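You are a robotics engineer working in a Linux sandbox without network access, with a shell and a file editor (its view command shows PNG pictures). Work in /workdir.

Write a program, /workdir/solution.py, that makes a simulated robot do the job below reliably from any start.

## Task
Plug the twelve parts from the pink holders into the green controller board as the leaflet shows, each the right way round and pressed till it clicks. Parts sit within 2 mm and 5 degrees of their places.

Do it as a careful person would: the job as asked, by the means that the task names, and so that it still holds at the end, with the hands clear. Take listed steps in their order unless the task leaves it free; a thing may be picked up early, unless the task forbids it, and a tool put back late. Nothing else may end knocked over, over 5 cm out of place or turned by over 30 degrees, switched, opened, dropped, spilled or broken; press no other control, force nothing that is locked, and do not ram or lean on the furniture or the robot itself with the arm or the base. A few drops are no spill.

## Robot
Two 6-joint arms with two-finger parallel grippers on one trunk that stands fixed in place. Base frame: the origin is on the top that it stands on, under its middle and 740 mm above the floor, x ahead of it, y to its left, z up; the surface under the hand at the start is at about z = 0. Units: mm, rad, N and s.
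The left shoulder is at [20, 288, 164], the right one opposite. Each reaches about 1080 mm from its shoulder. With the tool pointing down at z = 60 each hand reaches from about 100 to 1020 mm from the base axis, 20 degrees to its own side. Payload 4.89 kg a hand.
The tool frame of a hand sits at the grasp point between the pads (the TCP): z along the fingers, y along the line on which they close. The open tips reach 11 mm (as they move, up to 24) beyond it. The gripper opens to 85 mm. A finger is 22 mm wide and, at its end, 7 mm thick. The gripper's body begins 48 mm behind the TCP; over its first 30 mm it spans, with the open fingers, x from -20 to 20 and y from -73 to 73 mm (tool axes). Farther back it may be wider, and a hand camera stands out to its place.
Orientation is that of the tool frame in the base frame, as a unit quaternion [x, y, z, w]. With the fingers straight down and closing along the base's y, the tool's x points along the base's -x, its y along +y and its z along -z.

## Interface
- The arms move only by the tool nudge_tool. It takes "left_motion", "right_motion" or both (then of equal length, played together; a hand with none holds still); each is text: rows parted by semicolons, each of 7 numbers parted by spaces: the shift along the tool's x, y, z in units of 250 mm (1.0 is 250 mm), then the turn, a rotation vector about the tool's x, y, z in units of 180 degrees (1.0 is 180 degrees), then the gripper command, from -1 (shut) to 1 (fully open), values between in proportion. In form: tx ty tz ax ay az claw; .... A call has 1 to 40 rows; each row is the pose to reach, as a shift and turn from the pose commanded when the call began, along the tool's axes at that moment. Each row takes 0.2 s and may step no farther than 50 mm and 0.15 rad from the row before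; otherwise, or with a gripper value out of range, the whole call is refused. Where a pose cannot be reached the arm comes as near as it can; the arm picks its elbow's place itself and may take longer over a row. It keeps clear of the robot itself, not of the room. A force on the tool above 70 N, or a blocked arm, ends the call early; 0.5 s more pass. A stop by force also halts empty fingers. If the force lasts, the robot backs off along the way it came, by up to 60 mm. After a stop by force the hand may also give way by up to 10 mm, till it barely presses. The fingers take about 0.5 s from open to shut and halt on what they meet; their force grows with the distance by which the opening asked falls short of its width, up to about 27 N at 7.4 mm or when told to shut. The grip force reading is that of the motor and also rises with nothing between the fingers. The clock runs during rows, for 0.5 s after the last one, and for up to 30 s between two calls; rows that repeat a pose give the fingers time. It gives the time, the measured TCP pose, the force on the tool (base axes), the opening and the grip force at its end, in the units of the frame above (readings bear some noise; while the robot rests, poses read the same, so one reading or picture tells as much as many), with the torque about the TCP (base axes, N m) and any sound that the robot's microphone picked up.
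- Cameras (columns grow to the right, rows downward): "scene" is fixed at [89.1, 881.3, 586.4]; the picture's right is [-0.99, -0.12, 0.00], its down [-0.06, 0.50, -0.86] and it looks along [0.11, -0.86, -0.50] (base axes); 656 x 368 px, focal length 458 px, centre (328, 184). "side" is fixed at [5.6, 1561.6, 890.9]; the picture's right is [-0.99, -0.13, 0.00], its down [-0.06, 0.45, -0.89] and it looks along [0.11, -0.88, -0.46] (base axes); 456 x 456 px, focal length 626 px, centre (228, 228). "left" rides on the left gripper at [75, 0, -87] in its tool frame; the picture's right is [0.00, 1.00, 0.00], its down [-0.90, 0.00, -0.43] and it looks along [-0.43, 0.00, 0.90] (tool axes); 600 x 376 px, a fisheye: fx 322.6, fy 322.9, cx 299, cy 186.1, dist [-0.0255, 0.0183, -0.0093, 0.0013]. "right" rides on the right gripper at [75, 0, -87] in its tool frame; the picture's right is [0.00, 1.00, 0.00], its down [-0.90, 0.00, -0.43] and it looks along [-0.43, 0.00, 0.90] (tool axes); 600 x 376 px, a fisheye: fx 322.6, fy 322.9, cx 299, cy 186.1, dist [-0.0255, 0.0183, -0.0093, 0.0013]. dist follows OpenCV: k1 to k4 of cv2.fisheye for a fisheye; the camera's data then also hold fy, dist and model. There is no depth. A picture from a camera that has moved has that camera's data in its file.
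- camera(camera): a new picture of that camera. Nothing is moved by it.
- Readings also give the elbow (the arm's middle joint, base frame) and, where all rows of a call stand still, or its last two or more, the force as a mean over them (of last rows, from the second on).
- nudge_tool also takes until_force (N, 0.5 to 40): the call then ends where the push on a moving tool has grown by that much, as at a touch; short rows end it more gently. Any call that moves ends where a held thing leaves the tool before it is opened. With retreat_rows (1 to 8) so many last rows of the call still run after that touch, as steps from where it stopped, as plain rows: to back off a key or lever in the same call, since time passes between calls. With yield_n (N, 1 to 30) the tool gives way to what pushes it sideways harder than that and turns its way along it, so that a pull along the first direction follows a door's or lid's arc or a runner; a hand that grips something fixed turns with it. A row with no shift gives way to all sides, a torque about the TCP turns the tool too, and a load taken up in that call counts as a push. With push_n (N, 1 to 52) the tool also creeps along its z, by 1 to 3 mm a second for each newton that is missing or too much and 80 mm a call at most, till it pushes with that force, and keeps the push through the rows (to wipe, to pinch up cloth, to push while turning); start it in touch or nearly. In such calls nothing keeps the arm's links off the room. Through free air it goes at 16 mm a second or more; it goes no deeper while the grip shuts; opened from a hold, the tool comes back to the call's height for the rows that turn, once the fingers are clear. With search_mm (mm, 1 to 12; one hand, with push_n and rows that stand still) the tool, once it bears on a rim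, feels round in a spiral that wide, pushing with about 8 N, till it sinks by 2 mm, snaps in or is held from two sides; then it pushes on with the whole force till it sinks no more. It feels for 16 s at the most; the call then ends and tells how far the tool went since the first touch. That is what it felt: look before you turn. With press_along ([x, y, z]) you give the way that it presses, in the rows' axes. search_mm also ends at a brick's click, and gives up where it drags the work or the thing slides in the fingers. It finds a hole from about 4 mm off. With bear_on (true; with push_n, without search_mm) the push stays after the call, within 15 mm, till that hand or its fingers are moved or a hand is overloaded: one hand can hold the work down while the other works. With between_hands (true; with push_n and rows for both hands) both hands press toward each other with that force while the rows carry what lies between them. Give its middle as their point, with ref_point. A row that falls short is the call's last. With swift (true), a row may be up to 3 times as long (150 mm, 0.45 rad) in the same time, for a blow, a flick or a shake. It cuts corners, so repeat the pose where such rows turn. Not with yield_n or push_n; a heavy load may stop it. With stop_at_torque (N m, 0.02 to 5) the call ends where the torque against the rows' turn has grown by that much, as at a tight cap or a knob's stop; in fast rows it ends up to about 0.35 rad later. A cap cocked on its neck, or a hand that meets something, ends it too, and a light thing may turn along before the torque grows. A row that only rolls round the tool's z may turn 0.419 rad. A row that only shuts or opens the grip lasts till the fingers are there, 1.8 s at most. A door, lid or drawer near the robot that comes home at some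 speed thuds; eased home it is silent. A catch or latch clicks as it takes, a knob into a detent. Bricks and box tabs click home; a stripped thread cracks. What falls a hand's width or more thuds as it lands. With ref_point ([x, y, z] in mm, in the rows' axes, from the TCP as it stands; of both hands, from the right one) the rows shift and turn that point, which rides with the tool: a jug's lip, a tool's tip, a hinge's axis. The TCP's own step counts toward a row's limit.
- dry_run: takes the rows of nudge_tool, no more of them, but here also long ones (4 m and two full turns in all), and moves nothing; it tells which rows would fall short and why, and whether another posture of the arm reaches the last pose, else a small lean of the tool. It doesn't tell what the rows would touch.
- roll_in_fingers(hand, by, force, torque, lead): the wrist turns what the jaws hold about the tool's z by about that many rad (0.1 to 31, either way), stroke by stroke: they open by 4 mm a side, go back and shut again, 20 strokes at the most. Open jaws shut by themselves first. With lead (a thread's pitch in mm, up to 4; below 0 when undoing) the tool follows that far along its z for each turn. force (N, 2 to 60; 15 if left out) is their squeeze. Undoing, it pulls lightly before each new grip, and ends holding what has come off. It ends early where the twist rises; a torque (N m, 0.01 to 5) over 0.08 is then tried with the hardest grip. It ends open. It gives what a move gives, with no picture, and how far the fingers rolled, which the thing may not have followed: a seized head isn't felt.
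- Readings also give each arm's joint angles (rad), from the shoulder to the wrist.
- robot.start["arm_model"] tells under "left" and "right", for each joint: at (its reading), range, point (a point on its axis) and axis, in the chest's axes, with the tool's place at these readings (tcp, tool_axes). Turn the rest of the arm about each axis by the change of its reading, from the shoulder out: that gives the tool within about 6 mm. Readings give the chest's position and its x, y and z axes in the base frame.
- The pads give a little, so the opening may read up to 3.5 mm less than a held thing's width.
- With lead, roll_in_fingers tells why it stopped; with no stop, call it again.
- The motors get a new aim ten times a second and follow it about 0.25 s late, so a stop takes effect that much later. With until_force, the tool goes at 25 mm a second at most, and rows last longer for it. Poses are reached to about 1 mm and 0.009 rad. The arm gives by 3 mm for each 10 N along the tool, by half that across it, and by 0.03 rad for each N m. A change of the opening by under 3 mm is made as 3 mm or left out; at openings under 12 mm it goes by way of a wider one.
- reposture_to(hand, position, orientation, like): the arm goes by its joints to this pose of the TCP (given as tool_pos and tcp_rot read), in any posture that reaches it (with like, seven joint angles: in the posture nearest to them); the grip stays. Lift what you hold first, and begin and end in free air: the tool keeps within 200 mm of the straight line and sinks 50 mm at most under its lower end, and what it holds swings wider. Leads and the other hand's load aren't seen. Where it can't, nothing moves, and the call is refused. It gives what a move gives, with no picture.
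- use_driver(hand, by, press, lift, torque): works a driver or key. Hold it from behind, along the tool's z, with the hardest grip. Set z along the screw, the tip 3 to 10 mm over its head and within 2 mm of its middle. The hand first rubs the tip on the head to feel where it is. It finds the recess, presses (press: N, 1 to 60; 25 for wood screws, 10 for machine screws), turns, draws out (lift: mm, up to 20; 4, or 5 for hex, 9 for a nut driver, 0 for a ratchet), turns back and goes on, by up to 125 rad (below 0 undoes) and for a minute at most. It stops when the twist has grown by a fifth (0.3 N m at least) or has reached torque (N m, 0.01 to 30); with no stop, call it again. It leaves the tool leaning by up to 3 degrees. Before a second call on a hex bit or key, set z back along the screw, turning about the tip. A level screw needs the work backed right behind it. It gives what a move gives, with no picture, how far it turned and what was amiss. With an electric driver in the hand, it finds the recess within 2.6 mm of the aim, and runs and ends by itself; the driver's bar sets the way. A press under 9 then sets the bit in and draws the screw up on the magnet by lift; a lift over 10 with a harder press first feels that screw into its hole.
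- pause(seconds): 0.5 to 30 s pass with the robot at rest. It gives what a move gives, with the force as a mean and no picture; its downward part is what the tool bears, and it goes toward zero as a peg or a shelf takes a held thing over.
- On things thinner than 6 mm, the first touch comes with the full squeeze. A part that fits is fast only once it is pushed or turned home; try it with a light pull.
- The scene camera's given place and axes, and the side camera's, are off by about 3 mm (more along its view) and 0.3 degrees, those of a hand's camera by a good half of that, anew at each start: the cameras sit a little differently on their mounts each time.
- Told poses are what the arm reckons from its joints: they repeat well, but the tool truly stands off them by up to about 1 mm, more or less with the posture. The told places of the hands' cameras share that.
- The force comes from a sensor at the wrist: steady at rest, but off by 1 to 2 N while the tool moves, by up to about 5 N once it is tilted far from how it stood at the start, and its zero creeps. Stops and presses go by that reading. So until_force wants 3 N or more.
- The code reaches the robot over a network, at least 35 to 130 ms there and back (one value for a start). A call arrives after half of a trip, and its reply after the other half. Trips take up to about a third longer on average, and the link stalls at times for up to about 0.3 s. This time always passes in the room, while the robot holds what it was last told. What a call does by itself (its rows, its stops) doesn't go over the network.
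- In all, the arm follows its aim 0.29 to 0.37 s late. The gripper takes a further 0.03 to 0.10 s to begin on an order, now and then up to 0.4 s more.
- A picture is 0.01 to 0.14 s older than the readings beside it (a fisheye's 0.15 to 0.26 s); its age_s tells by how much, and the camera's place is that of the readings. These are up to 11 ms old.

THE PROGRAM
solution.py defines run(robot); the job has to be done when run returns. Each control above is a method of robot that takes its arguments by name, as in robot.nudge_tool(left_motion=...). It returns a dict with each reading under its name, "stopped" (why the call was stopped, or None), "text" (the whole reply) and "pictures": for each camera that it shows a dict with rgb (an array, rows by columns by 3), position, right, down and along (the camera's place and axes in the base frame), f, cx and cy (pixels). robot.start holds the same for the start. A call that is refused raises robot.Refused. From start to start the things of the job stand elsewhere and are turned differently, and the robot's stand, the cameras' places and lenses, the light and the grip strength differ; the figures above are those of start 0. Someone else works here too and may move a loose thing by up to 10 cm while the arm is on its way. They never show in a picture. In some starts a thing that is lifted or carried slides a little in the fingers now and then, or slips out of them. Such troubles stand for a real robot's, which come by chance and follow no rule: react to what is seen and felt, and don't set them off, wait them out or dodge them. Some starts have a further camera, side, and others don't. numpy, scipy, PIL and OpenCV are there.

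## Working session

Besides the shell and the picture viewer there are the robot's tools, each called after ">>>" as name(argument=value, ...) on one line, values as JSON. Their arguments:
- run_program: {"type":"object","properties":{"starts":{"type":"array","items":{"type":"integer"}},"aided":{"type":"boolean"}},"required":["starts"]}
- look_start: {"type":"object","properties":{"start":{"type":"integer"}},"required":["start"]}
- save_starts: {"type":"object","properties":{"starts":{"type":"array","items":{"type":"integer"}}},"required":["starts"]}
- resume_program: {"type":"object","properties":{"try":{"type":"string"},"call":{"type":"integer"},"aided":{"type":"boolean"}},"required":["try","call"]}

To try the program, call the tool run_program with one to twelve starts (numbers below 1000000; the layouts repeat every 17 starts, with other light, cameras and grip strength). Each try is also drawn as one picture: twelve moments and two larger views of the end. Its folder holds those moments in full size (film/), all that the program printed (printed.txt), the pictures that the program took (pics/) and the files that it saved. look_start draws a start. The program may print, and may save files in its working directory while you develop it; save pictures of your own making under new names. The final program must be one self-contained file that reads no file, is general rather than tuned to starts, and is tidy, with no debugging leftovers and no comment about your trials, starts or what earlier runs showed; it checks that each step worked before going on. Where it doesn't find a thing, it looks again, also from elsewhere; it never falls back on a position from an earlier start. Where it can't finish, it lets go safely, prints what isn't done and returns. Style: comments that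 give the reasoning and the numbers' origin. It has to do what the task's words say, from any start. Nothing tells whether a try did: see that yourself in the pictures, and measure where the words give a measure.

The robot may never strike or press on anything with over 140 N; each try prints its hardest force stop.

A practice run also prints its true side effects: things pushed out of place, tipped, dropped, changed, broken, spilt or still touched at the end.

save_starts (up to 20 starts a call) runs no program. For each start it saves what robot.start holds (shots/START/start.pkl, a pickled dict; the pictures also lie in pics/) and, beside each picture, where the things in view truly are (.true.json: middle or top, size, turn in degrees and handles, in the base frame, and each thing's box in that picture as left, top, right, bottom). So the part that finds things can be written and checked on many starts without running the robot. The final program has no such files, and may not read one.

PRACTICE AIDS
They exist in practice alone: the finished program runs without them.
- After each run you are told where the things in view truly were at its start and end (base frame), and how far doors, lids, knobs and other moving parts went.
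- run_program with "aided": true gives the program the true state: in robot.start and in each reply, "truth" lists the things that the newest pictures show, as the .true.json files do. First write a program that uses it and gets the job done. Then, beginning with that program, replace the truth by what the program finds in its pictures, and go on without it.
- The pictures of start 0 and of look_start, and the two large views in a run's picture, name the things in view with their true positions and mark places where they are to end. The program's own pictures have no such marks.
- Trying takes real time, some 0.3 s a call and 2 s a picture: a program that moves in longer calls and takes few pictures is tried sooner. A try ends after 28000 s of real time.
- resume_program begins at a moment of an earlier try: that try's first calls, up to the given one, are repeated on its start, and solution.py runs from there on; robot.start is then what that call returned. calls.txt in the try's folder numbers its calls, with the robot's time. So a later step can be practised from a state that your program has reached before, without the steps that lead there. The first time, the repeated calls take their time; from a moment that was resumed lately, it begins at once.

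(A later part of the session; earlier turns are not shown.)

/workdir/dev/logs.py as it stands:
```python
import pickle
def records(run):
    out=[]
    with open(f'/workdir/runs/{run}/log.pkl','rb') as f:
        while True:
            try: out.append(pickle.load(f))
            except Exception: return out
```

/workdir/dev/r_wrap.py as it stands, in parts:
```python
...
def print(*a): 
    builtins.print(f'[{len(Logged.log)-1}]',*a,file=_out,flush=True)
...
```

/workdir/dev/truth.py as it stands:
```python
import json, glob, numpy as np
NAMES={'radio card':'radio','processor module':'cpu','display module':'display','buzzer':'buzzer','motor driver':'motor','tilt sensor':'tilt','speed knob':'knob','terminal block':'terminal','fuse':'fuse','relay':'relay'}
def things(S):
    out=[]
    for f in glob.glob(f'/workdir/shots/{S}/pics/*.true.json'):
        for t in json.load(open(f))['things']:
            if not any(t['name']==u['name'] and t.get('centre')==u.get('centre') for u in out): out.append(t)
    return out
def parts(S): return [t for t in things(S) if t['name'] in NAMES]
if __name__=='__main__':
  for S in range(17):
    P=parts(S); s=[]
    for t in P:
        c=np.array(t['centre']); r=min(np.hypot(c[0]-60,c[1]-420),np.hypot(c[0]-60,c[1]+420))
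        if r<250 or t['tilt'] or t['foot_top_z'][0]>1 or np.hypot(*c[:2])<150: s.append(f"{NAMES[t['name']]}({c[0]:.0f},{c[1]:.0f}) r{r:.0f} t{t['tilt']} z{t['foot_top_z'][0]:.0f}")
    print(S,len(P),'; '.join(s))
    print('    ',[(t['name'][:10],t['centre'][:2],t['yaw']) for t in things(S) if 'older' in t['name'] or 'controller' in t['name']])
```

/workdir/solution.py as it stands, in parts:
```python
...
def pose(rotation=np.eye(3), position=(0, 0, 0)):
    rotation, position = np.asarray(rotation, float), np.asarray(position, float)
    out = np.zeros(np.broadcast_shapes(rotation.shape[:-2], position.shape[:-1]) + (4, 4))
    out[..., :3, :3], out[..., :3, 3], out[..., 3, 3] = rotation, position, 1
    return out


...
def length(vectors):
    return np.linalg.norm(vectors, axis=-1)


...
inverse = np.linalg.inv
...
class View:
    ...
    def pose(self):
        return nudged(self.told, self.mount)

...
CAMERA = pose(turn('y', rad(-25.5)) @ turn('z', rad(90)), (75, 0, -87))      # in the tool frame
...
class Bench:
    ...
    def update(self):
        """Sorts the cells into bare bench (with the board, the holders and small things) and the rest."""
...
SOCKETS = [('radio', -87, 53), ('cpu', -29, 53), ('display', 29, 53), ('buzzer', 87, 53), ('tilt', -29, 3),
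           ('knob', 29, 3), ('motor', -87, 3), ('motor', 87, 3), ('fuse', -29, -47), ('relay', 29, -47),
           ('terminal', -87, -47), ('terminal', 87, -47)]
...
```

>>> run_program(starts=[512,513,514,515,516,517,518,519,520,521,522,523])

```text
start 512: the program ran to its end; ended at 1155 s after 519 calls; force stops 0; side effects: none; picture: runs/037_start512/film.png
truly, at the start (base frame, mm): radio card middle [328.0, -335.0, 10.0], turned -91.0 degrees; processor module middle [105.0, -196.0, 8.0], turned 177.0 degrees; display module middle [176.0, -867.0, 10.0], turned 88.0 degrees; buzzer middle [97.0, -783.0, 12.0], turned -173.0 degrees; motor driver middle [177.0, -282.0, 12.0], turned 1.0 degrees; tilt sensor middle [57.0, -272.0, 8.0], turned 92.0 degrees; speed knob middle [190.0, -615.0, 9.0], turned -111.0 degrees; motor driver middle [388.0, -857.0, 12.0], turned 80.0 degrees; terminal block middle [173.0, -495.0, 11.0], turned 61.0 degrees; fuse middle [490.0, -327.0, 13.0], turned -68.0 degrees; relay middle [250.0, -713.0, 24.0], turned 131.0 degrees; terminal block middle [339.0, -635.0, 12.0], turned -100.0 degrees; module holder middle [295.0, -740.0, 8.0], turned -90.0 degrees; roller middle [378.0, -20.0, 22.0], turned 0.0 degrees; roller middle [378.0, 40.0, 22.0], turned 0.0 degrees; roller middle [332.0, -20.0, 22.0], turned 0.0 degrees
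truly, at the end (base frame, mm): radio card middle [363.0, -403.0, 23.0], turned -90.0 degrees; processor module middle [363.0, -461.0, 22.0], turned -90.0 degrees; display module middle [363.0, -519.0, 24.0], turned -89.0 degrees; buzzer middle [363.0, -577.0, 24.0], turned -90.0 degrees; motor driver middle [313.0, -403.0, 26.0], turned -89.0 degrees; tilt sensor middle [313.0, -461.0, 22.0], turned -90.0 degrees; speed knob middle [313.0, -519.0, 29.0], turned -91.0 degrees; motor driver middle [313.0, -577.0, 26.0], turned -89.0 degrees; terminal block middle [263.0, -403.0, 24.0], turned -90.0 degrees; fuse middle [263.0, -461.0, 27.0], turned -90.0 degrees; relay middle [264.0, -520.0, 29.0], turned -90.0 degrees; terminal block middle [263.0, -577.0, 24.0], turned -90.0 degrees

start 513: the program ran to its end; ended at 887 s after 382 calls; force stops 0; side effects: none; picture: runs/037_start513/film.png
truly, at the start (base frame, mm): radio card middle [162.0, 241.0, 10.0], turned 79.0 degrees; processor module middle [401.0, 178.0, 8.0], turned 79.0 degrees; display module middle [421.0, -341.0, 10.0], turned 177.0 degrees; buzzer middle [304.0, -332.0, 20.0], turned 11.0 degrees; motor driver middle [159.0, -90.0, 12.0], turned 9.0 degrees; tilt sensor middle [406.0, 261.0, 8.0], turned -166.0 degrees; speed knob middle [115.0, -89.0, 9.0], turned 107.0 degrees; motor driver middle [97.0, -145.0, 12.0], turned -180.0 degrees; terminal block middle [161.0, 103.0, 11.0], turned -4.0 degrees; fuse middle [107.0, 121.0, 13.0], turned 20.0 degrees; relay middle [408.0, -488.0, 14.0], turned 115.0 degrees; terminal block middle [273.0, -236.0, 8.0], turned -172.0 degrees; controller leaflet middle [581.0, -5.0, 133.0], turned -100.0 degrees; module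 holder middle [277.0, -351.0, 8.0], turned -93.0 degrees; module holder middle [295.0, 160.0, 8.0], turned -90.0 degrees; roller middle [378.0, 380.0, 22.0], turned 0.0 degrees
truly, at the end (base frame, mm): radio card middle [363.0, -3.0, 23.0], turned -90.0 degrees; processor module middle [363.0, -61.0, 22.0], turned -90.0 degrees; display module middle [363.0, -119.0, 24.0], turned -89.0 degrees; buzzer middle [363.0, -177.0, 24.0], turned -92.0 degrees; motor driver middle [313.0, -177.0, 26.0], turned -90.0 degrees; tilt sensor middle [313.0, -61.0, 22.0], turned -90.0 degrees; speed knob middle [313.0, -119.0, 29.0], turned -89.0 degrees; motor driver middle [313.0, -3.0, 26.0], turned -90.0 degrees; terminal block middle [263.0, -3.0, 24.0], turned -90.0 degrees; fuse middle [263.0, -61.0, 27.0], turned 91.0 degrees; relay middle [263.0, -119.0, 28.0], turned -90.0 degrees; terminal block middle [263.0, -177.0, 24.0], turned -90.0 degrees

start 514: the program ran to its end; ended at 838 s after 388 calls; force stops 0; side effects: none; picture: runs/037_start514/film.png
truly, at the start (base frame, mm): radio card middle [192.0, 146.0, 10.0], turned -26.0 degrees; processor module middle [434.0, 101.0, 8.0], turned 137.0 degrees; display module middle [402.0, -286.0, 10.0], turned 180.0 degrees; buzzer middle [147.0, -151.0, 10.0], turned 45.0 degrees; motor driver middle [159.0, 25.0, 12.0], turned 138.0 degrees; tilt sensor middle [259.0, 290.0, 8.0], turned -45.0 degrees; speed knob middle [75.0, -128.0, 9.0], turned -108.0 degrees; motor driver middle [237.0, -463.0, 12.0], turned 38.0 degrees; terminal block middle [408.0, -113.0, 11.0], turned 132.0 degrees; fuse middle [340.0, 272.0, 5.0], turned 1.0 degrees; relay middle [182.0, -30.0,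 14.0], turned 45.0 degrees; terminal block middle [174.0, -365.0, 11.0], turned -37.0 degrees; controller leaflet middle [571.0, -189.0, 133.0], turned -99.0 degrees; module holder middle [295.0, -340.0, 8.0], turned -90.0 degrees; roller middle [378.0, 380.0, 22.0], turned 0.0 degrees; module holder middle [295.0, 160.0, 8.0], turned -90.0 degrees
truly, at the end (base frame, mm): radio card middle [363.0, -3.0, 23.0], turned -90.0 degrees; processor module middle [363.0, -61.0, 22.0], turned -90.0 degrees; display module middle [363.0, -119.0, 24.0], turned -90.0 degrees; buzzer middle [363.0, -177.0, 24.0], turned -90.0 degrees; motor driver middle [313.0, -3.0, 26.0], turned -90.0 degrees; tilt sensor middle [313.0, -61.0, 22.0], turned -90.0 degrees; speed knob middle [313.0, -119.0, 29.0], turned -91.0 degrees; motor driver middle [313.0, -177.0, 26.0], turned -90.0 degrees; terminal block middle [263.0, -3.0, 24.0], turned -90.0 degrees; fuse middle [263.0, -61.0, 27.0], turned 90.0 degrees; relay middle [263.0, -119.0, 28.0], turned -90.0 degrees; terminal block middle [263.0, -177.0, 24.0], turned -91.0 degrees

start 515: the program ran to its end; ended at 931 s after 413 calls; force stops 0; side effects: none; picture: runs/037_start515/film.png
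truly, at the start (base frame, mm): radio card middle [259.0, 400.0, 10.0], turned -93.0 degrees; display module middle [408.0, -152.0, 10.0], turned -38.0 degrees; buzzer middle [400.0, -198.0, 12.0], turned -29.0 degrees; motor driver middle [358.0, 297.0, 12.0], turned -63.0 degrees; tilt sensor middle [392.0, 205.0, 8.0], turned -43.0 degrees; speed knob middle [344.0, -368.0, 9.0], turned -30.0 degrees; motor driver middle [383.0, -274.0, 11.0], turned -32.0 degrees; terminal block middle [182.0, 312.0, 21.0], turned 20.0 degrees; fuse middle [300.0, 348.0, 23.0], turned -147.0 degrees; relay middle [429.0, 70.0, 14.0], turned -169.0 degrees; controller leaflet middle [584.0, 32.0, 133.0], turned -97.0 degrees; roller middle [378.0, 480.0, 22.0], turned 0.0 degrees; roller middle [378.0, 540.0, 22.0], turned 0.0 degrees; omni wheel leaflet middle [604.0, 720.0, 133.0], turned -90.0 degrees; roller middle [332.0, 480.0, 22.0], turned 0.0 degrees; roller middle [378.0, 600.0, 22.0], turned 0.0 degrees
truly, at the end (base frame, mm): radio card middle [363.0, 97.0, 23.0], turned -90.0 degrees; processor module middle [363.0, 39.0, 22.0], turned -89.0 degrees; display module middle [363.0, -19.0, 24.0], turned -90.0 degrees; buzzer middle [363.0, -77.0, 24.0], turned -89.0 degrees; motor driver middle [313.0, 97.0, 26.0], turned -90.0 degrees; tilt sensor middle [313.0, 39.0, 22.0], turned -90.0 degrees; speed knob middle [313.0, -19.0, 29.0], turned -91.0 degrees; motor driver middle [313.0, -77.0, 26.0], turned -90.0 degrees; terminal block middle [263.0, 97.0, 24.0], turned -91.0 degrees; fuse middle [263.0, 39.0, 27.0], turned -89.0 degrees; relay middle [263.0, -19.0, 28.0], turned -89.0 degrees; terminal block middle [263.0, -77.0, 24.0], turned -90.0 degrees

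start 516: the program ran to its end; ended at 717 s after 302 calls; force stops 0; side effects: none; picture: runs/037_start516/film.png
truly, at the start (base frame, mm): radio card middle [223.0, 89.0, 20.0], turned 56.0 degrees; processor module middle [470.0, 96.0, 8.0], turned -162.0 degrees; display module middle [138.0, -561.0, 10.0], turned -105.0 degrees; buzzer middle [261.0, -562.0, 10.0], turned -164.0 degrees; motor driver middle [118.0, 210.0, 12.0], turned -68.0 degrees; tilt sensor middle [396.0, 92.0, 8.0], turned 18.0 degrees; speed knob middle [415.0, -366.0, 9.0], turned 57.0 degrees; motor driver middle [191.0, -95.0, 12.0], turned -82.0 degrees; terminal block middle [399.0, 15.0, 11.0], turned -171.0 degrees; fuse middle [173.0, -37.0, 13.0], turned 4.0 degrees; relay middle [133.0, -202.0, 14.0], turned 46.0 degrees; terminal block middle [86.0, -287.0, 11.0], turned -21.0 degrees; controller leaflet middle [576.0, -150.0, 133.0], turned -90.0 degrees; module holder middle [295.0, -440.0, 8.0], turned -90.0 degrees; module holder middle [282.0, 68.0, 8.0], turned -88.0 degrees
truly, at the end (base frame, mm): radio card middle [363.0, -103.0, 23.0], turned -90.0 degrees; processor module middle [363.0, -161.0, 22.0], turned -90.0 degrees; display module middle [363.0, -219.0, 24.0], turned -90.0 degrees; buzzer middle [363.0, -277.0, 24.0], turned -89.0 degrees; motor driver middle [313.0, -277.0, 26.0], turned -90.0 degrees; tilt sensor middle [313.0, -161.0, 22.0], turned -90.0 degrees; speed knob middle [313.0, -219.0, 29.0], turned -91.0 degrees; motor driver middle [313.0, -103.0, 26.0], turned -90.0 degrees; terminal block middle [263.0, -103.0, 24.0], turned -90.0 degrees; fuse middle [263.0, -161.0, 27.0], turned -90.0 degrees;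 relay middle [263.0, -219.0, 28.0], turned -90.0 degrees; terminal block middle [263.0, -277.0, 24.0], turned -90.0 degrees

start 517: the program ran to its end; ended at 886 s after 393 calls; force stops 0; side effects: none; picture: runs/037_start517/film.png
truly, at the start (base frame, mm): radio card middle [240.0, 298.0, 10.0], turned -130.0 degrees; processor module middle [188.0, -101.0, 8.0], turned -7.0 degrees; display module middle [349.0, -241.0, 13.0], turned 177.0 degrees; buzzer middle [197.0, -240.0, 12.0], turned -112.0 degrees; motor driver middle [152.0, 216.0, 12.0], turned -163.0 degrees; tilt sensor middle [401.0, 66.0, 8.0], turned 58.0 degrees; speed knob middle [436.0, -61.0, 9.0], turned -54.0 degrees; motor driver middle [425.0, -268.0, 12.0], turned -71.0 degrees; terminal block middle [171.0, 291.0, 11.0], turned -161.0 degrees; fuse middle [401.0, 136.0, 13.0], turned -75.0 degrees; relay middle [397.0, -425.0, 9.0], turned -121.0 degrees; terminal block middle [305.0, -480.0, 11.0], turned -26.0 degrees; controller leaflet middle [581.0, -22.0, 133.0], turned -87.0 degrees; omni wheel leaflet middle [604.0, 620.0, 133.0], turned -90.0 degrees; module holder middle [295.0, -340.0, 8.0], turned -90.0 degrees; roller middle [378.0, 380.0, 22.0], turned 0.0 degrees
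truly, at the end (base frame, mm): radio card middle [363.0, -3.0, 23.0], turned -90.0 degrees; processor module middle [363.0, -61.0, 22.0], turned -90.0 degrees; display module middle [363.0, -119.0, 24.0], turned -91.0 degrees; buzzer middle [363.0, -177.0, 24.0], turned -90.0 degrees; motor driver middle [313.0, -3.0, 26.0], turned -90.0 degrees; tilt sensor middle [313.0, -61.0, 22.0], turned -90.0 degrees; speed knob middle [313.0, -119.0, 29.0], turned -91.0 degrees; motor driver middle [313.0, -177.0, 26.0], turned -90.0 degrees; terminal block middle [263.0, -3.0, 24.0], turned -90.0 degrees; fuse middle [263.0, -61.0, 27.0], turned -90.0 degrees; relay middle [263.0, -119.0, 28.0], turned -90.0 degrees; terminal block middle [263.0, -177.0, 24.0], turned -90.0 degrees

start 518: the program ran to its end; ended at 1061 s after 460 calls; force stops 0; side effects: none; picture: runs/037_start518/film.png
truly, at the start (base frame, mm): radio card middle [289.0, 99.0, 12.0], turned -171.0 degrees; processor module middle [168.0, 342.0, 8.0], turned -37.0 degrees; display module middle [378.0, -346.0, 10.0], turned -60.0 degrees; buzzer middle [144.0, -120.0, 12.0], turned -34.0 degrees; motor driver middle [47.0, 114.0, 12.0], turned 62.0 degrees; tilt sensor middle [57.0, 210.0, 8.0], turned 26.0 degrees; speed knob middle [365.0, -13.0, 9.0], turned -176.0 degrees; motor driver middle [243.0, -231.0, 22.0], turned -43.0 degrees; terminal block middle [123.0, 102.0, 11.0], turned 152.0 degrees; fuse middle [134.0, -38.0, 13.0], turned -149.0 degrees; relay middle [319.0, -437.0, 14.0], turned 51.0 degrees; terminal block middle [321.0, -203.0, 8.0], turned 23.0 degrees; controller leaflet middle [516.0, -85.0, 133.0], turned -88.0 degrees; module holder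 middle [245.0, -290.0, 8.0], turned -90.0 degrees; module holder middle [245.0, 210.0, 8.0], turned -90.0 degrees
truly, at the end (base frame, mm): radio card middle [313.0, 47.0, 23.0], turned -90.0 degrees; processor module middle [313.0, -11.0, 22.0], turned -90.0 degrees; display module middle [313.0, -69.0, 24.0], turned -90.0 degrees; buzzer middle [313.0, -127.0, 24.0], turned -92.0 degrees; motor driver middle [263.0, 47.0, 26.0], turned -90.0 degrees; tilt sensor middle [263.0, -11.0, 22.0], turned -90.0 degrees; speed knob middle [263.0, -69.0, 29.0], turned -91.0 degrees; motor driver middle [263.0, -127.0, 26.0], turned -90.0 degrees; terminal block middle [213.0, 47.0, 24.0], turned -90.0 degrees; fuse middle [213.0, -11.0, 27.0], turned -89.0 degrees; relay middle [213.0, -69.0, 28.0], turned -89.0 degrees; terminal block middle [213.0, -127.0, 24.0], turned -90.0 degrees

start 519: the program ran to its end; ended at 932 s after 396 calls; force stops 0; side effects: none; picture: runs/037_start519/film.png
truly, at the start (base frame, mm): radio card middle [301.0, 103.0, 13.0], turned -161.0 degrees; processor module middle [463.0, 267.0, 8.0], turned -107.0 degrees; display module middle [266.0, -457.0, 10.0], turned 79.0 degrees; buzzer middle [143.0, -130.0, 10.0], turned -96.0 degrees; motor driver middle [131.0, 18.0, 12.0], turned -107.0 degrees; tilt sensor middle [210.0, 102.0, 8.0], turned 91.0 degrees; speed knob middle [330.0, -187.0, 9.0], turned -170.0 degrees; motor driver middle [358.0, -251.0, 12.0], turned -36.0 degrees; terminal block middle [355.0, 129.0, 11.0], turned 87.0 degrees; fuse middle [63.0, 195.0, 13.0], turned 64.0 degrees; relay middle [71.0, -302.0, 14.0], turned 138.0 degrees; terminal block middle [115.0, -71.0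, 11.0], turned 79.0 degrees; controller leaflet middle [523.0, -6.0, 133.0], turned -100.0 degrees; module holder middle [245.0, -290.0, 8.0], turned -90.0 degrees; roller middle [328.0, 430.0, 22.0], turned 0.0 degrees
truly, at the end (base frame, mm): radio card middle [313.0, 47.0, 23.0], turned -90.0 degrees; processor module middle [313.0, -11.0, 22.0], turned -90.0 degrees; display module middle [312.0, -69.0, 25.0], turned -90.0 degrees; buzzer middle [313.0, -127.0, 24.0], turned -91.0 degrees; motor driver middle [263.0, 47.0, 26.0], turned -90.0 degrees; tilt sensor middle [263.0, -11.0, 22.0], turned -90.0 degrees; speed knob middle [263.0, -69.0, 29.0], turned -91.0 degrees; motor driver middle [263.0, -127.0, 26.0], turned -89.0 degrees; terminal block middle [213.0, -127.0, 24.0], turned -89.0 degrees; fuse middle [213.0, -11.0, 27.0], turned 90.0 degrees; relay middle [213.0, -69.0, 28.0], turned -90.0 degrees; terminal block middle [213.0, 47.0, 24.0], turned -90.0 degrees

start 520: the program ran to its end; ended at 789 s after 356 calls; force stops 0; side effects: none; picture: runs/037_start520/film.png
truly, at the start (base frame, mm): radio card middle [368.0, 169.0, 10.0], turned 75.0 degrees; processor module middle [98.0, 96.0, 8.0], turned 150.0 degrees; display module middle [435.0, -242.0, 10.0], turned -58.0 degrees; buzzer middle [185.0, -119.0, 10.0], turned -91.0 degrees; motor driver middle [230.0, 183.0, 22.0], turned -43.0 degrees; tilt sensor middle [163.0, 20.0, 8.0], turned -149.0 degrees; speed knob middle [145.0, -264.0, 9.0], turned -175.0 degrees; motor driver middle [200.0, -276.0, 12.0], turned -166.0 degrees; terminal block middle [164.0, -52.0, 11.0], turned 13.0 degrees; fuse middle [383.0, 307.0, 13.0], turned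 173.0 degrees; relay middle [433.0, -148.0, 14.0], turned 36.0 degrees; terminal block middle [195.0, 41.0, 8.0], turned -101.0 degrees; controller leaflet middle [532.0, 118.0, 133.0], turned -96.0 degrees; roller middle [378.0, 480.0, 22.0], turned 0.0 degrees; module holder middle [295.0, -240.0, 8.0], turned -90.0 degrees
truly, at the end (base frame, mm): radio card middle [363.0, 97.0, 23.0], turned -91.0 degrees; processor module middle [363.0, 39.0, 22.0], turned -90.0 degrees; display module middle [363.0, -19.0, 24.0], turned -91.0 degrees; buzzer middle [363.0, -77.0, 24.0], turned -90.0 degrees; motor driver middle [313.0, 97.0, 26.0], turned -90.0 degrees; tilt sensor middle [313.0, 39.0, 22.0], turned -91.0 degrees; speed knob middle [313.0, -19.0, 29.0], turned -89.0 degrees; motor driver middle [313.0, -77.0, 26.0], turned -90.0 degrees; terminal block middle [263.0, -77.0, 24.0], turned -90.0 degrees; fuse middle [263.0, 39.0, 27.0], turned 91.0 degrees; relay middle [263.0, -19.0, 28.0], turned -90.0 degrees; terminal block middle [263.0, 97.0, 24.0], turned -90.0 degrees

start 521: the program ran to its end; ended at 788 s after 352 calls; force stops 0; side effects: none; picture: runs/037_start521/film.png
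truly, at the start (base frame, mm): radio card middle [189.0, 292.0, 20.0], turned -88.0 degrees; processor module middle [220.0, 207.0, 10.0], turned 164.0 degrees; display module middle [372.0, -120.0, 10.0], turned -135.0 degrees; buzzer middle [274.0, -334.0, 10.0], turned -15.0 degrees; motor driver middle [401.0, 272.0, 12.0], turned -91.0 degrees; tilt sensor middle [80.0, 263.0, 8.0], turned 144.0 degrees; speed knob middle [130.0, -285.0, 9.0], turned 57.0 degrees; motor driver middle [360.0, 24.0, 12.0], turned -172.0 degrees; terminal block middle [103.0, 162.0, 11.0], turned 136.0 degrees; fuse middle [364.0, 222.0, 13.0], turned -155.0 degrees; relay middle [215.0, -318.0, 14.0], turned -112.0 degrees; terminal block middle [152.0, 27.0, 8.0], turned 106.0 degrees; controller leaflet middle [540.0, 15.0, 133.0], turned -82.0 degrees; module holder middle [245.0, -190.0, 8.0], turned -90.0 degrees; module holder middle [230.0, 326.0, 8.0], turned -91.0 degrees
truly, at the end (base frame, mm): radio card middle [313.0, 147.0, 23.0], turned -90.0 degrees; processor module middle [313.0, 89.0, 22.0], turned -90.0 degrees; display module middle [313.0, 31.0, 24.0], turned -90.0 degrees; buzzer middle [313.0, -27.0, 24.0], turned -89.0 degrees; motor driver middle [263.0, -27.0, 26.0], turned -91.0 degrees; tilt sensor middle [263.0, 89.0, 22.0], turned -90.0 degrees; speed knob middle [263.0, 31.0, 29.0], turned -91.0 degrees; motor driver middle [263.0, 147.0, 26.0], turned -90.0 degrees; terminal block middle [213.0, 147.0, 24.0], turned -90.0 degrees; fuse middle [213.0, 89.0, 27.0], turned -90.0 degrees; relay middle [213.0, 31.0, 28.0], turned -90.0 degrees; terminal block middle [213.0, -27.0, 24.0], turned -90.0 degrees

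start 522: the program ran to its end; ended at 1388 s after 615 calls; force stops 0; side effects: none; picture: runs/037_start522/film.png
truly, at the start (base frame, mm): radio card middle [143.0, 290.0, 10.0], turned -122.0 degrees; processor module middle [392.0, 361.0, 8.0], turned -158.0 degrees; display module middle [179.0, -70.0, 10.0], turned -176.0 degrees; buzzer middle [194.0, -2.0, 12.0], turned -73.0 degrees; motor driver middle [382.0, 195.0, 12.0], turned 3.0 degrees; tilt sensor middle [171.0, 374.0, 8.0], turned 90.0 degrees; speed knob middle [285.0, -201.0, 19.0], turned -175.0 degrees; motor driver middle [428.0, -215.0, 12.0], turned -126.0 degrees; terminal block middle [427.0, 109.0, 11.0], turned 41.0 degrees; fuse middle [201.0, 92.0, 5.0], turned -34.0 degrees; relay middle [275.0, -282.0, 24.0], turned 179.0 degrees; terminal block middle [146.0, -264.0, 11.0], turned 139.0 degrees; controller leaflet middle [586.0, 83.0, 133.0], turned -85.0 degrees; roller middle [378.0, 480.0, 22.0], turned 0.0 degrees; roller middle [332.0, 480.0, 22.0], turned 0.0 degrees; roller middle [378.0, 540.0, 22.0], turned 0.0 degrees
truly, at the end (base frame, mm): radio card middle [363.0, 97.0, 23.0], turned -90.0 degrees; processor module middle [363.0, 39.0, 22.0], turned -90.0 degrees; display module middle [363.0, -19.0, 24.0], turned -90.0 degrees; buzzer middle [363.0, -77.0, 24.0], turned -89.0 degrees; motor driver middle [313.0, 97.0, 26.0], turned -90.0 degrees; tilt sensor middle [313.0, 39.0, 22.0], turned -90.0 degrees; speed knob middle [313.0, -19.0, 29.0], turned -89.0 degrees; motor driver middle [313.0, -77.0, 26.0], turned -90.0 degrees; terminal block middle [263.0, 97.0, 24.0], turned -90.0 degrees; fuse middle [263.0, 39.0, 27.0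], turned -90.0 degrees; relay middle [263.0, -19.0, 28.0], turned -90.0 degrees; terminal block middle [263.0, -77.0, 24.0], turned -90.0 degrees

start 523: the program ran to its end; ended at 752 s after 316 calls; force stops 0; side effects: none; picture: runs/037_start523/film.png
truly, at the start (base frame, mm): radio card middle [375.0, 289.0, 10.0], turned -86.0 degrees; processor module middle [304.0, 339.0, 8.0], turned 172.0 degrees; display module middle [247.0, -351.0, 20.0], turned 77.0 degrees; buzzer middle [264.0, -437.0, 10.0], turned 19.0 degrees; motor driver middle [248.0, 352.0, 12.0], turned -40.0 degrees; tilt sensor middle [130.0, 104.0, 8.0], turned 49.0 degrees; speed knob middle [90.0, -229.0, 9.0], turned 33.0 degrees; motor driver middle [364.0, -241.0, 12.0], turned -178.0 degrees; terminal block middle [71.0, 129.0, 11.0], turned -117.0 degrees; fuse middle [377.0, 143.0, 13.0], turned -119.0 degrees; relay middle [151.0, -174.0, 14.0], turned 61.0 degrees; terminal block middle [379.0, -317.0, 11.0], turned 27.0 degrees; controller leaflet middle [538.0, 30.0, 133.0], turned -100.0 degrees; module holder middle [245.0, 210.0, 8.0], turned -90.0 degrees; roller middle [328.0, 430.0, 22.0], turned 0.0 degrees
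truly, at the end (base frame, mm): radio card middle [313.0, 47.0, 23.0], turned -90.0 degrees; processor module middle [313.0, -11.0, 22.0], turned -90.0 degrees; display module middle [313.0, -69.0, 24.0], turned -89.0 degrees; buzzer middle [313.0, -127.0, 24.0], turned -92.0 degrees; motor driver middle [263.0, 47.0, 26.0], turned -90.0 degrees; tilt sensor middle [263.0, -11.0, 22.0], turned -91.0 degrees; speed knob middle [263.0, -69.0, 29.0], turned -89.0 degrees; motor driver middle [263.0, -127.0, 26.0], turned -90.0 degrees; terminal block middle [213.0, 47.0, 24.0], turned -90.0 degrees; fuse middle [213.0, -11.0, 27.0], turned -90.0 degrees; relay middle [213.0, -69.0, 28.0], turned -90.0 degrees; terminal block middle [213.0, -127.0, 24.0], turned -90.0 degrees
```

```bash
cd /workdir; md5sum solution.py runs/037_start512/solution.py; cat runs/037_*/printed.txt; cat runs/037_start512/pics/$(ls runs/037_start512/pics | grep json | sed -n 30p) | head -c 700; echo; cat > dev/t_order.py <<'EOF'
exec(open('/workdir/dev/lib.py').read())
import json
Y0={0:10,1:-90,2:-490,3:-90,4:-90,5:10,6:-190,7:-90,8:-40,9:-40,10:10,11:60,12:10,13:-40,14:-90,15:10,16:-40}
Y0.update({13:-40,12:10}); X0={8:260,9:260,11:260,13:260,0:260}
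for d in sorted(glob.glob('/workdir/runs/037_start*')):
    s=int(d.split('start')[1]); L=s%17; seq=[]; kinds=''
    for f in sorted(glob.glob(d+'/pics/*.json')):
        if 'left' not in f and 'right' not in f or 'true' in f: continue
        j=json.load(open(f)); cam=pose(np.array([j['right'],j['down'],j['along']]).T,j['position']); T=cam@inverse(CAMERA); p=T[:3,3]+15*T[:3,2]
        hit=None
        for i,(k,x,y) in enumerate(SOCKETS):
            if length(p[:2]-(X0.get(L,310)+y,Y0[L]-x))<14 and 30<p[2]<56: hit=i
        if hit is not None: seq.append(hit+1)
        kinds+= ('P' if hit is not None else 'H' if cam[2,3]>215 else '.')
    print(s,seq); print('    ',kinds)
EOF
python dev/t_order.py
```

```text
c8c1e68d8c442e4df1199980e844d1ea  solution.py
c8c1e68d8c442e4df1199980e844d1ea  runs/037_start512/solution.py
{"position": [448.4, -214.4, 141.5], "right": [1.0, 0.0006, 0.0073], "down": [-0.0025, -0.9031, 0.4295], "along": [0.0069, -0.4295, -0.9031], "f": 322.6, "cx": 299.0, "cy": 186.1, "fy": 322.9, "dist": [-0.0255, 0.0183, -0.0093, 0.0013], "model": "fisheye", "age_s": 0.161}
512 [1, 2, 3, 4, 5, 6, 7, 8, 11, 12]
     HHHHHHHHHHHH....H.............P...P...P........P.........HHH...P...P...P...P..HHHHHHHHHHH......................P.....P...
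513 [11, 1, 2, 3, 4, 5, 6, 7, 8, 9, 11, 12]
     HHHHHHHHHHH....P....P...P...P...P...P...P.....HHH......P...P...P.......P........PH....
514 [12, 1, 2, 3, 4, 5, 6, 7, 8, 9, 12]
     HHHHHHHHHHH.P.......P...P...P...P...P...P...P.......P........P....................PH..
515 [1, 2, 3, 4, 5, 6, 7, 8, 9, 11, 12]
     HHHHHHHHHHH...................P...P...P.............P...P...P...P........P...P.......P...PH..
516 [1, 2, 3, 4, 5, 6, 7, 8, 9, 10, 11, 12]
     HHHHHHHHHHH.........P...P...P...P...P...P...P...P...P...P...P...P...
517 [12, 1, 2, 3, 4, 5, 2, 6, 7, 8, 9, 11, 12]
     HHHHHHHHHHH.P.........HHH.......P...P....P........P...PP..P...P...P....P............P...PH..
518 [12, 1, 2, 3, 12, 4, 5, 6, 7, 8, 9, 11, 12]
     HHHHHHHHHHH.P.......HH..............P...P..HHH...PP.......P...P...P...P...P...P.........P....HHH........P...
519 [12, 1, 2, 3, 12, 4, 5, 7, 4, 8, 9, 11, 12]
     HHHHHHHHHHH.P............P...P...PP..HHH...P...P.......P...HH...P.P...P...........P...PH..
520 [1, 2, 3, 4, 5, 6, 7, 8, 9, 10, 11, 12]
     HHHHHHHHHHH..............P...P..HH....P...P...P...P...P...P...P...P........P...P...
521 [12, 1, 2, 3, 4, 5, 6, 7, 8, 9, 11, 12]
     HHHHHHHHHHH.P.......P...P...P...P...P...P...P...P...P.......P.............PH..
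522 [1, 2, 3, 4, 5, 6, 8, 9, 10, 11, 12]
     HHHHHHHHHHH.........P.....HH....HH....P...P........P............P...HH......................P.....HH....P..........HH.........P....P....P....P...
523 [12, 1, 2, 3, 4, 5, 6, 7, 8, 9, 10, 11, 12]
     HHHHHHHHHHH.P.......P...P.....P...P...P...P...P...P....P...P.....P....PH..
```

View /workdir/runs/037_start512/film.png

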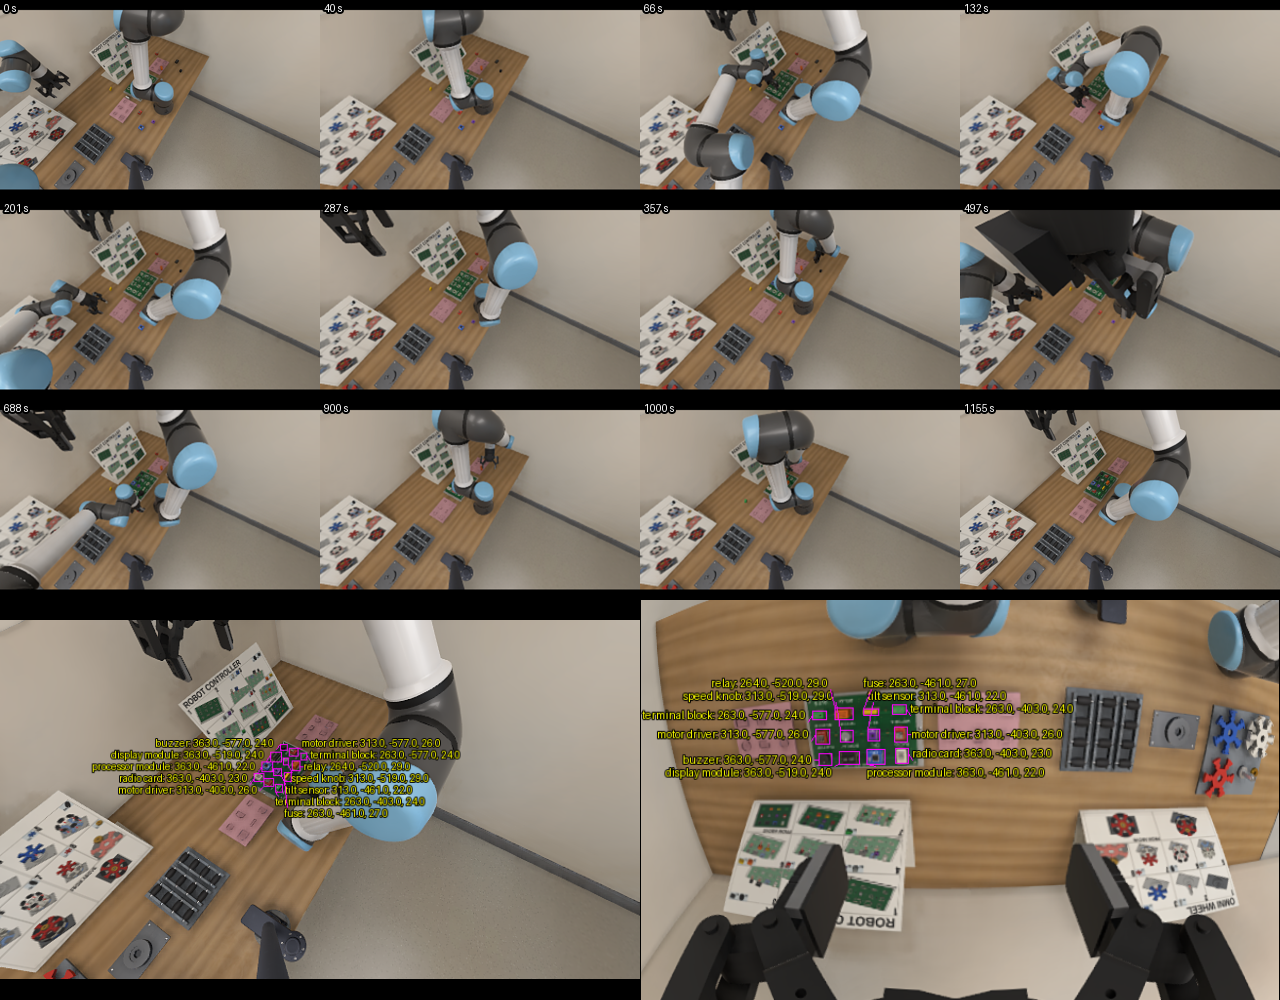

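```bash
cd /workdir && md5sum solution.py /tmp/final_037.py && cat dev/t_order.py && ls runs/037_start519 runs/037_start519/film && head -30 runs/037_start519/calls.txt && wc -l runs/037_start519/calls.txt
```

```text
c8c1e68d8c442e4df1199980e844d1ea  solution.py
c8c1e68d8c442e4df1199980e844d1ea  /tmp/final_037.py
exec(open('/workdir/dev/lib.py').read())
import json
Y0={0:10,1:-90,2:-490,3:-90,4:-90,5:10,6:-190,7:-90,8:-40,9:-40,10:10,11:60,12:10,13:-40,14:-90,15:10,16:-40}
Y0.update({13:-40,12:10}); X0={8:260,9:260,11:260,13:260,0:260}
for d in sorted(glob.glob('/workdir/runs/037_start*')):
    s=int(d.split('start')[1]); L=s%17; seq=[]; kinds=''
    for f in sorted(glob.glob(d+'/pics/*.json')):
        if 'left' not in f and 'right' not in f or 'true' in f: continue
        j=json.load(open(f)); cam=pose(np.array([j['right'],j['down'],j['along']]).T,j['position']); T=cam@inverse(CAMERA); p=T[:3,3]+15*T[:3,2]
        hit=None
        for i,(k,x,y) in enumerate(SOCKETS):
            if length(p[:2]-(X0.get(L,310)+y,Y0[L]-x))<14 and 30<p[2]<56: hit=i
        if hit is not None: seq.append(hit+1)
        kinds+= ('P' if hit is not None else 'H' if cam[2,3]>215 else '.')
    print(s,seq); print('    ',kinds)
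runs/037_start519:
calls.txt
film
film.png
pics
printed.txt
solution.py

runs/037_start519/film:
00_0s.png
01_24s.png
02_69s.png
03_112s.png
04_169s.png
05_214s.png
06_306s.png
07_385s.png
08_538s.png
09_668s.png
10_873s.png
11_932s.png
1 1.7 s nudge_tool
2 2.9 s nudge_tool
3 6.6 s nudge_tool
4 9.3 s nudge_tool
5 9.4 s camera
6 12.8 s nudge_tool
7 15.7 s nudge_tool
8 15.9 s camera
9 18.8 s nudge_tool
10 19.0 s camera
11 21.4 s nudge_tool
12 21.5 s camera
13 23.8 s nudge_tool
14 23.9 s camera
15 26.5 s nudge_tool
16 26.6 s camera
17 31.3 s nudge_tool
18 34.5 s nudge_tool
19 34.6 s camera
20 38.3 s nudge_tool
21 38.5 s camera
22 41.0 s nudge_tool
23 41.1 s camera
24 44.4 s nudge_tool
25 49.0 s nudge_tool
26 49.1 s camera
27 53.0 s nudge_tool
28 56.5 s nudge_tool
29 56.6 s camera
30 60.5 s nudge_tool
396 runs/037_start519/calls.txt
```

View /workdir/runs/037_start519/film.png

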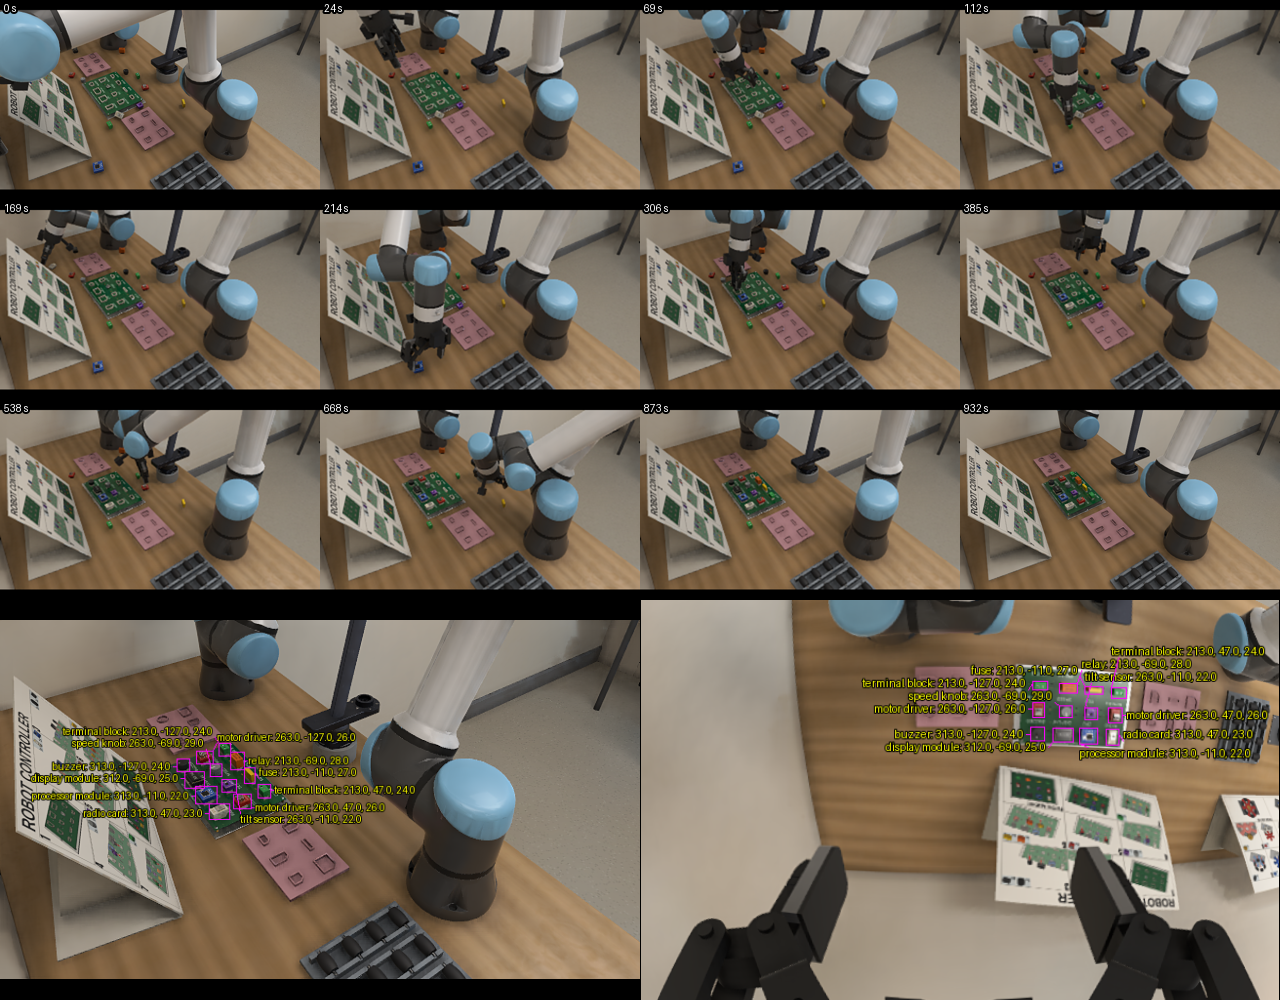

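```bash
cd /workdir && grep -n "SOCKETS" solution.py | head -5 && sed -n "$(grep -n '^SOCKETS' solution.py | cut -d: -f1),+16p" solution.py && cat > dev/t_order2.py <<'EOF'
exec(open('/workdir/dev/lib.py').read())
import json,sys
Y0={0:10,1:-90,2:-490,3:-90,4:-90,5:10,6:-190,7:-90,8:-40,9:-40,10:10,11:60,12:10,13:-40,14:-90,15:10,16:-40}
X0={8:260,9:260,11:260,13:260,0:260}
for s in (514,519,522):
    d='/workdir/runs/037_start%d'%s; L=s%17; print('==',s)
    for f in sorted(glob.glob(d+'/pics/*.json')):
        if 'left' not in f and 'right' not in f or 'true' in f: continue
        j=json.load(open(f)); cam=pose(np.array([j['right'],j['down'],j['along']]).T,j['position']); T=cam@inverse(CAMERA); p=T[:3,3]+15*T[:3,2]
        ds=[length(p[:2]-(X0.get(L,310)+y,Y0[L]-x)) for k,x,y in SOCKETS]; i=int(np.argmin(ds))
        if ds[i]<22 and p[2]<75: print(f.split('/')[-1],i+1,SOCKETS[i][0],round(ds[i],1),np.round(p),np.round(T[:3,2],2))
EOF
python3 dev/t_order2.py
```

```text
813:SOCKETS = [('radio', -87, 53), ('cpu', -29, 53), ('display', 29, 53), ('buzzer', 87, 53), ('tilt', -29, 3),
823:    for index, (kind, x, y) in enumerate(SOCKETS):
1395:COUNTS = {kind: [socket[0] for socket in SOCKETS].count(kind) for kind in SHAPES}
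1909:        kind, x, y = SOCKETS[index]
1915:        near = (length(RIM_POINTS[:, :2] - SOCKETS[index][1:]) < 85) & ~np.isin(RIM_OWNERS, list(self.plugged))
SOCKETS = [('radio', -87, 53), ('cpu', -29, 53), ('display', 29, 53), ('buzzer', 87, 53), ('tilt', -29, 3),
           ('knob', 29, 3), ('motor', -87, 3), ('motor', 87, 3), ('fuse', -29, -47), ('relay', 29, -47),
           ('terminal', -87, -47), ('terminal', 87, -47)]
RIM_TOP, PLAY, RIM_WIDTH = 20.1, 0.3, 2.5
SHAFT_TOP = 29.0      # the knob has no socket: it goes on a shaft that stands on a grey block of the rims' height


def rim_edges():
    """Points along both edges of the rims' tops, the directions in which the white ends, and their sockets."""
    points, normals, owners = [], [], []
    for index, (kind, x, y) in enumerate(SOCKETS):
        rings = ([(rectangle(17, 17), 1)] if kind == 'knob' else
                 [(grown(PLUGS[kind], PLAY), -1), (grown(PLUGS[kind], PLAY + RIM_WIDTH), 1)])
        for outline, sign in rings:
            corners = at_height(outline + (x, y), RIM_TOP)
            for start, end, normal in zip(corners, np.roll(corners, -1, 0), at_height(outward(outline), 0)):
                line = spread(start, end, 3.0)
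== 514
035_left.json 12 terminal 2.7 [ 263. -180.   46.] [ 0.5  -0.   -0.86]
067_right.json 1 radio 2.3 [365.  -5.  51.] [ 0.01  0.   -1.  ]
093_right.json 2 cpu 1.9 [365. -61.  51.] [-0.  0. -1.]
117_right.json 3 display 3.1 [ 365. -121.   53.] [ 0.   -0.01 -1.  ]
140_right.json 4 buzzer 2.1 [ 365. -178.   54.] [ 0.01  0.   -1.  ]
162_right.json 5 tilt 3.3 [315. -63.  52.] [ 0.  0. -1.]
184_right.json 6 knob 1.5 [ 314. -120.   55.] [ 0.01 -0.   -1.  ]
208_left.json 7 motor 2.6 [315.  -4.  51.] [ 0.01 -0.01 -1.  ]
255_left.json 8 motor 2.1 [ 315. -178.   51.] [ 0.  0. -1.]
306_left.json 9 fuse 1.4 [264. -61.  53.] [ 0. -0. -1.]
328_right.json 10 relay 2.6 [ 265. -121.   56.] [ 0. -0. -1.]
336_right.json 4 buzzer 17.9 [ 379. -168.   55.] [ 0.  0. -1.]
350_right.json 11 terminal 2.9 [266.  -2.  59.] [ 0.   -0.14 -0.99]
424_left.json 12 terminal 1.8 [ 265. -177.   51.] [ 0.  0. -1.]
433_left.json 8 motor 9.7 [ 323. -179.   74.] [ 0.26  0.   -0.97]
== 519
037_left.json 12 terminal 5.6 [ 207. -127.   47.] [ 0.5   0.   -0.86]
100_right.json 1 radio 0.9 [314.  48.  52.] [-0.  0. -1.]
127_left.json 2 cpu 1.6 [314. -10.  52.] [ 0.  0. -1.]
153_right.json 3 display 0.6 [313. -69.  54.] [ 0.26  0.   -0.97]
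161_right.json 12 terminal 4.6 [ 209. -129.   38.] [-0.    0.01 -1.  ]
204_left.json 4 buzzer 1.6 [ 314. -126.   53.] [ 0. -0. -1.]
227_right.json 5 tilt 2.1 [265. -10.  52.] [-0. -0. -1.]
247_right.json 6 knob 2.6 [266. -69.  57.] [-0.12  0.07 -0.99]
258_right.json 9 fuse 15.6 [211.   5.  57.] [ 0.24 -0.44 -0.87]
271_left.json 7 motor 2.3 [265.  47.  52.] [-0.14 -0.   -0.99]
305_left.json 4 buzzer 12.9 [ 303. -119.   50.] [ 0.5   0.   -0.87]
318_right.json 8 motor 6.7 [ 265. -133.   54.] [-0.01  0.26 -0.97]
341_right.json 9 fuse 1.1 [214. -10.  54.] [-0.    0.01 -1.  ]
386_right.json 10 relay 1.3 [214. -69.  57.] [-0.  0. -1.]
408_right.json 11 terminal 1.6 [215.  47.  52.] [ 0. -0. -1.]
431_left.json 12 terminal 1.6 [ 214. -126.   52.] [-0.01 -0.   -1.  ]
440_left.json 8 motor 9.1 [ 272. -128.   74.] [ 0.26 -0.   -0.97]
== 522
034_left.json 8 motor 11.2 [302. -79.  74.] [-0.26 -0.01 -0.97]
044_right.json 7 motor 10.9 [302.  99.  75.] [-0.26 -0.   -0.97]
070_right.json 1 radio 2.7 [366.  96.  53.] [-0.13  0.   -0.99]
150_left.json 2 cpu 0.6 [363.  40.  51.] [ 0.14  0.   -0.99]
158_left.json 12 terminal 19.9 [244. -70.  38.] [ 0.  0. -1.]
172_left.json 3 display 1.1 [364. -19.  51.] [ 0.  0. -1.]
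221_left.json 4 buzzer 1.5 [364. -77.  53.] [ 0. -0. -1.]
295_right.json 5 tilt 2.4 [315.  39.  52.] [ 0.  0. -1.]
425_left.json 6 knob 1.5 [314. -18.  54.] [-0. -0. -1.]
463_left.json 11 terminal 15.5 [247.  97.  56.] [-0.01 -0.   -1.  ]
465_left.json 9 fuse 18.8 [281.  34.  47.] [ 0.14 -0.22 -0.97]
482_right.json 8 motor 1.7 [315. -77.  51.] [-0. -0. -1.]
494_right.json 9 fuse 14.6 [252.  29.  56.] [ 0.43  0.25 -0.87]
530_right.json 9 fuse 1.9 [265.  39.  57.] [-0.  0. -1.]
548_left.json 10 relay 18.2 [256.  -2.  55.] [-0.26 -0.43 -0.86]
583_right.json 9 fuse 2.5 [265.  39.  54.] [ 0. -0. -1.]
609_left.json 10 relay 2.1 [265. -18.  56.] [ 0.  0. -1.]
632_left.json 11 terminal 2.1 [265.  98.  53.] [ 0.01  0.   -1.  ]
658_left.json 12 terminal 0.9 [263. -76.  51.] [-0. -0. -1.]
```

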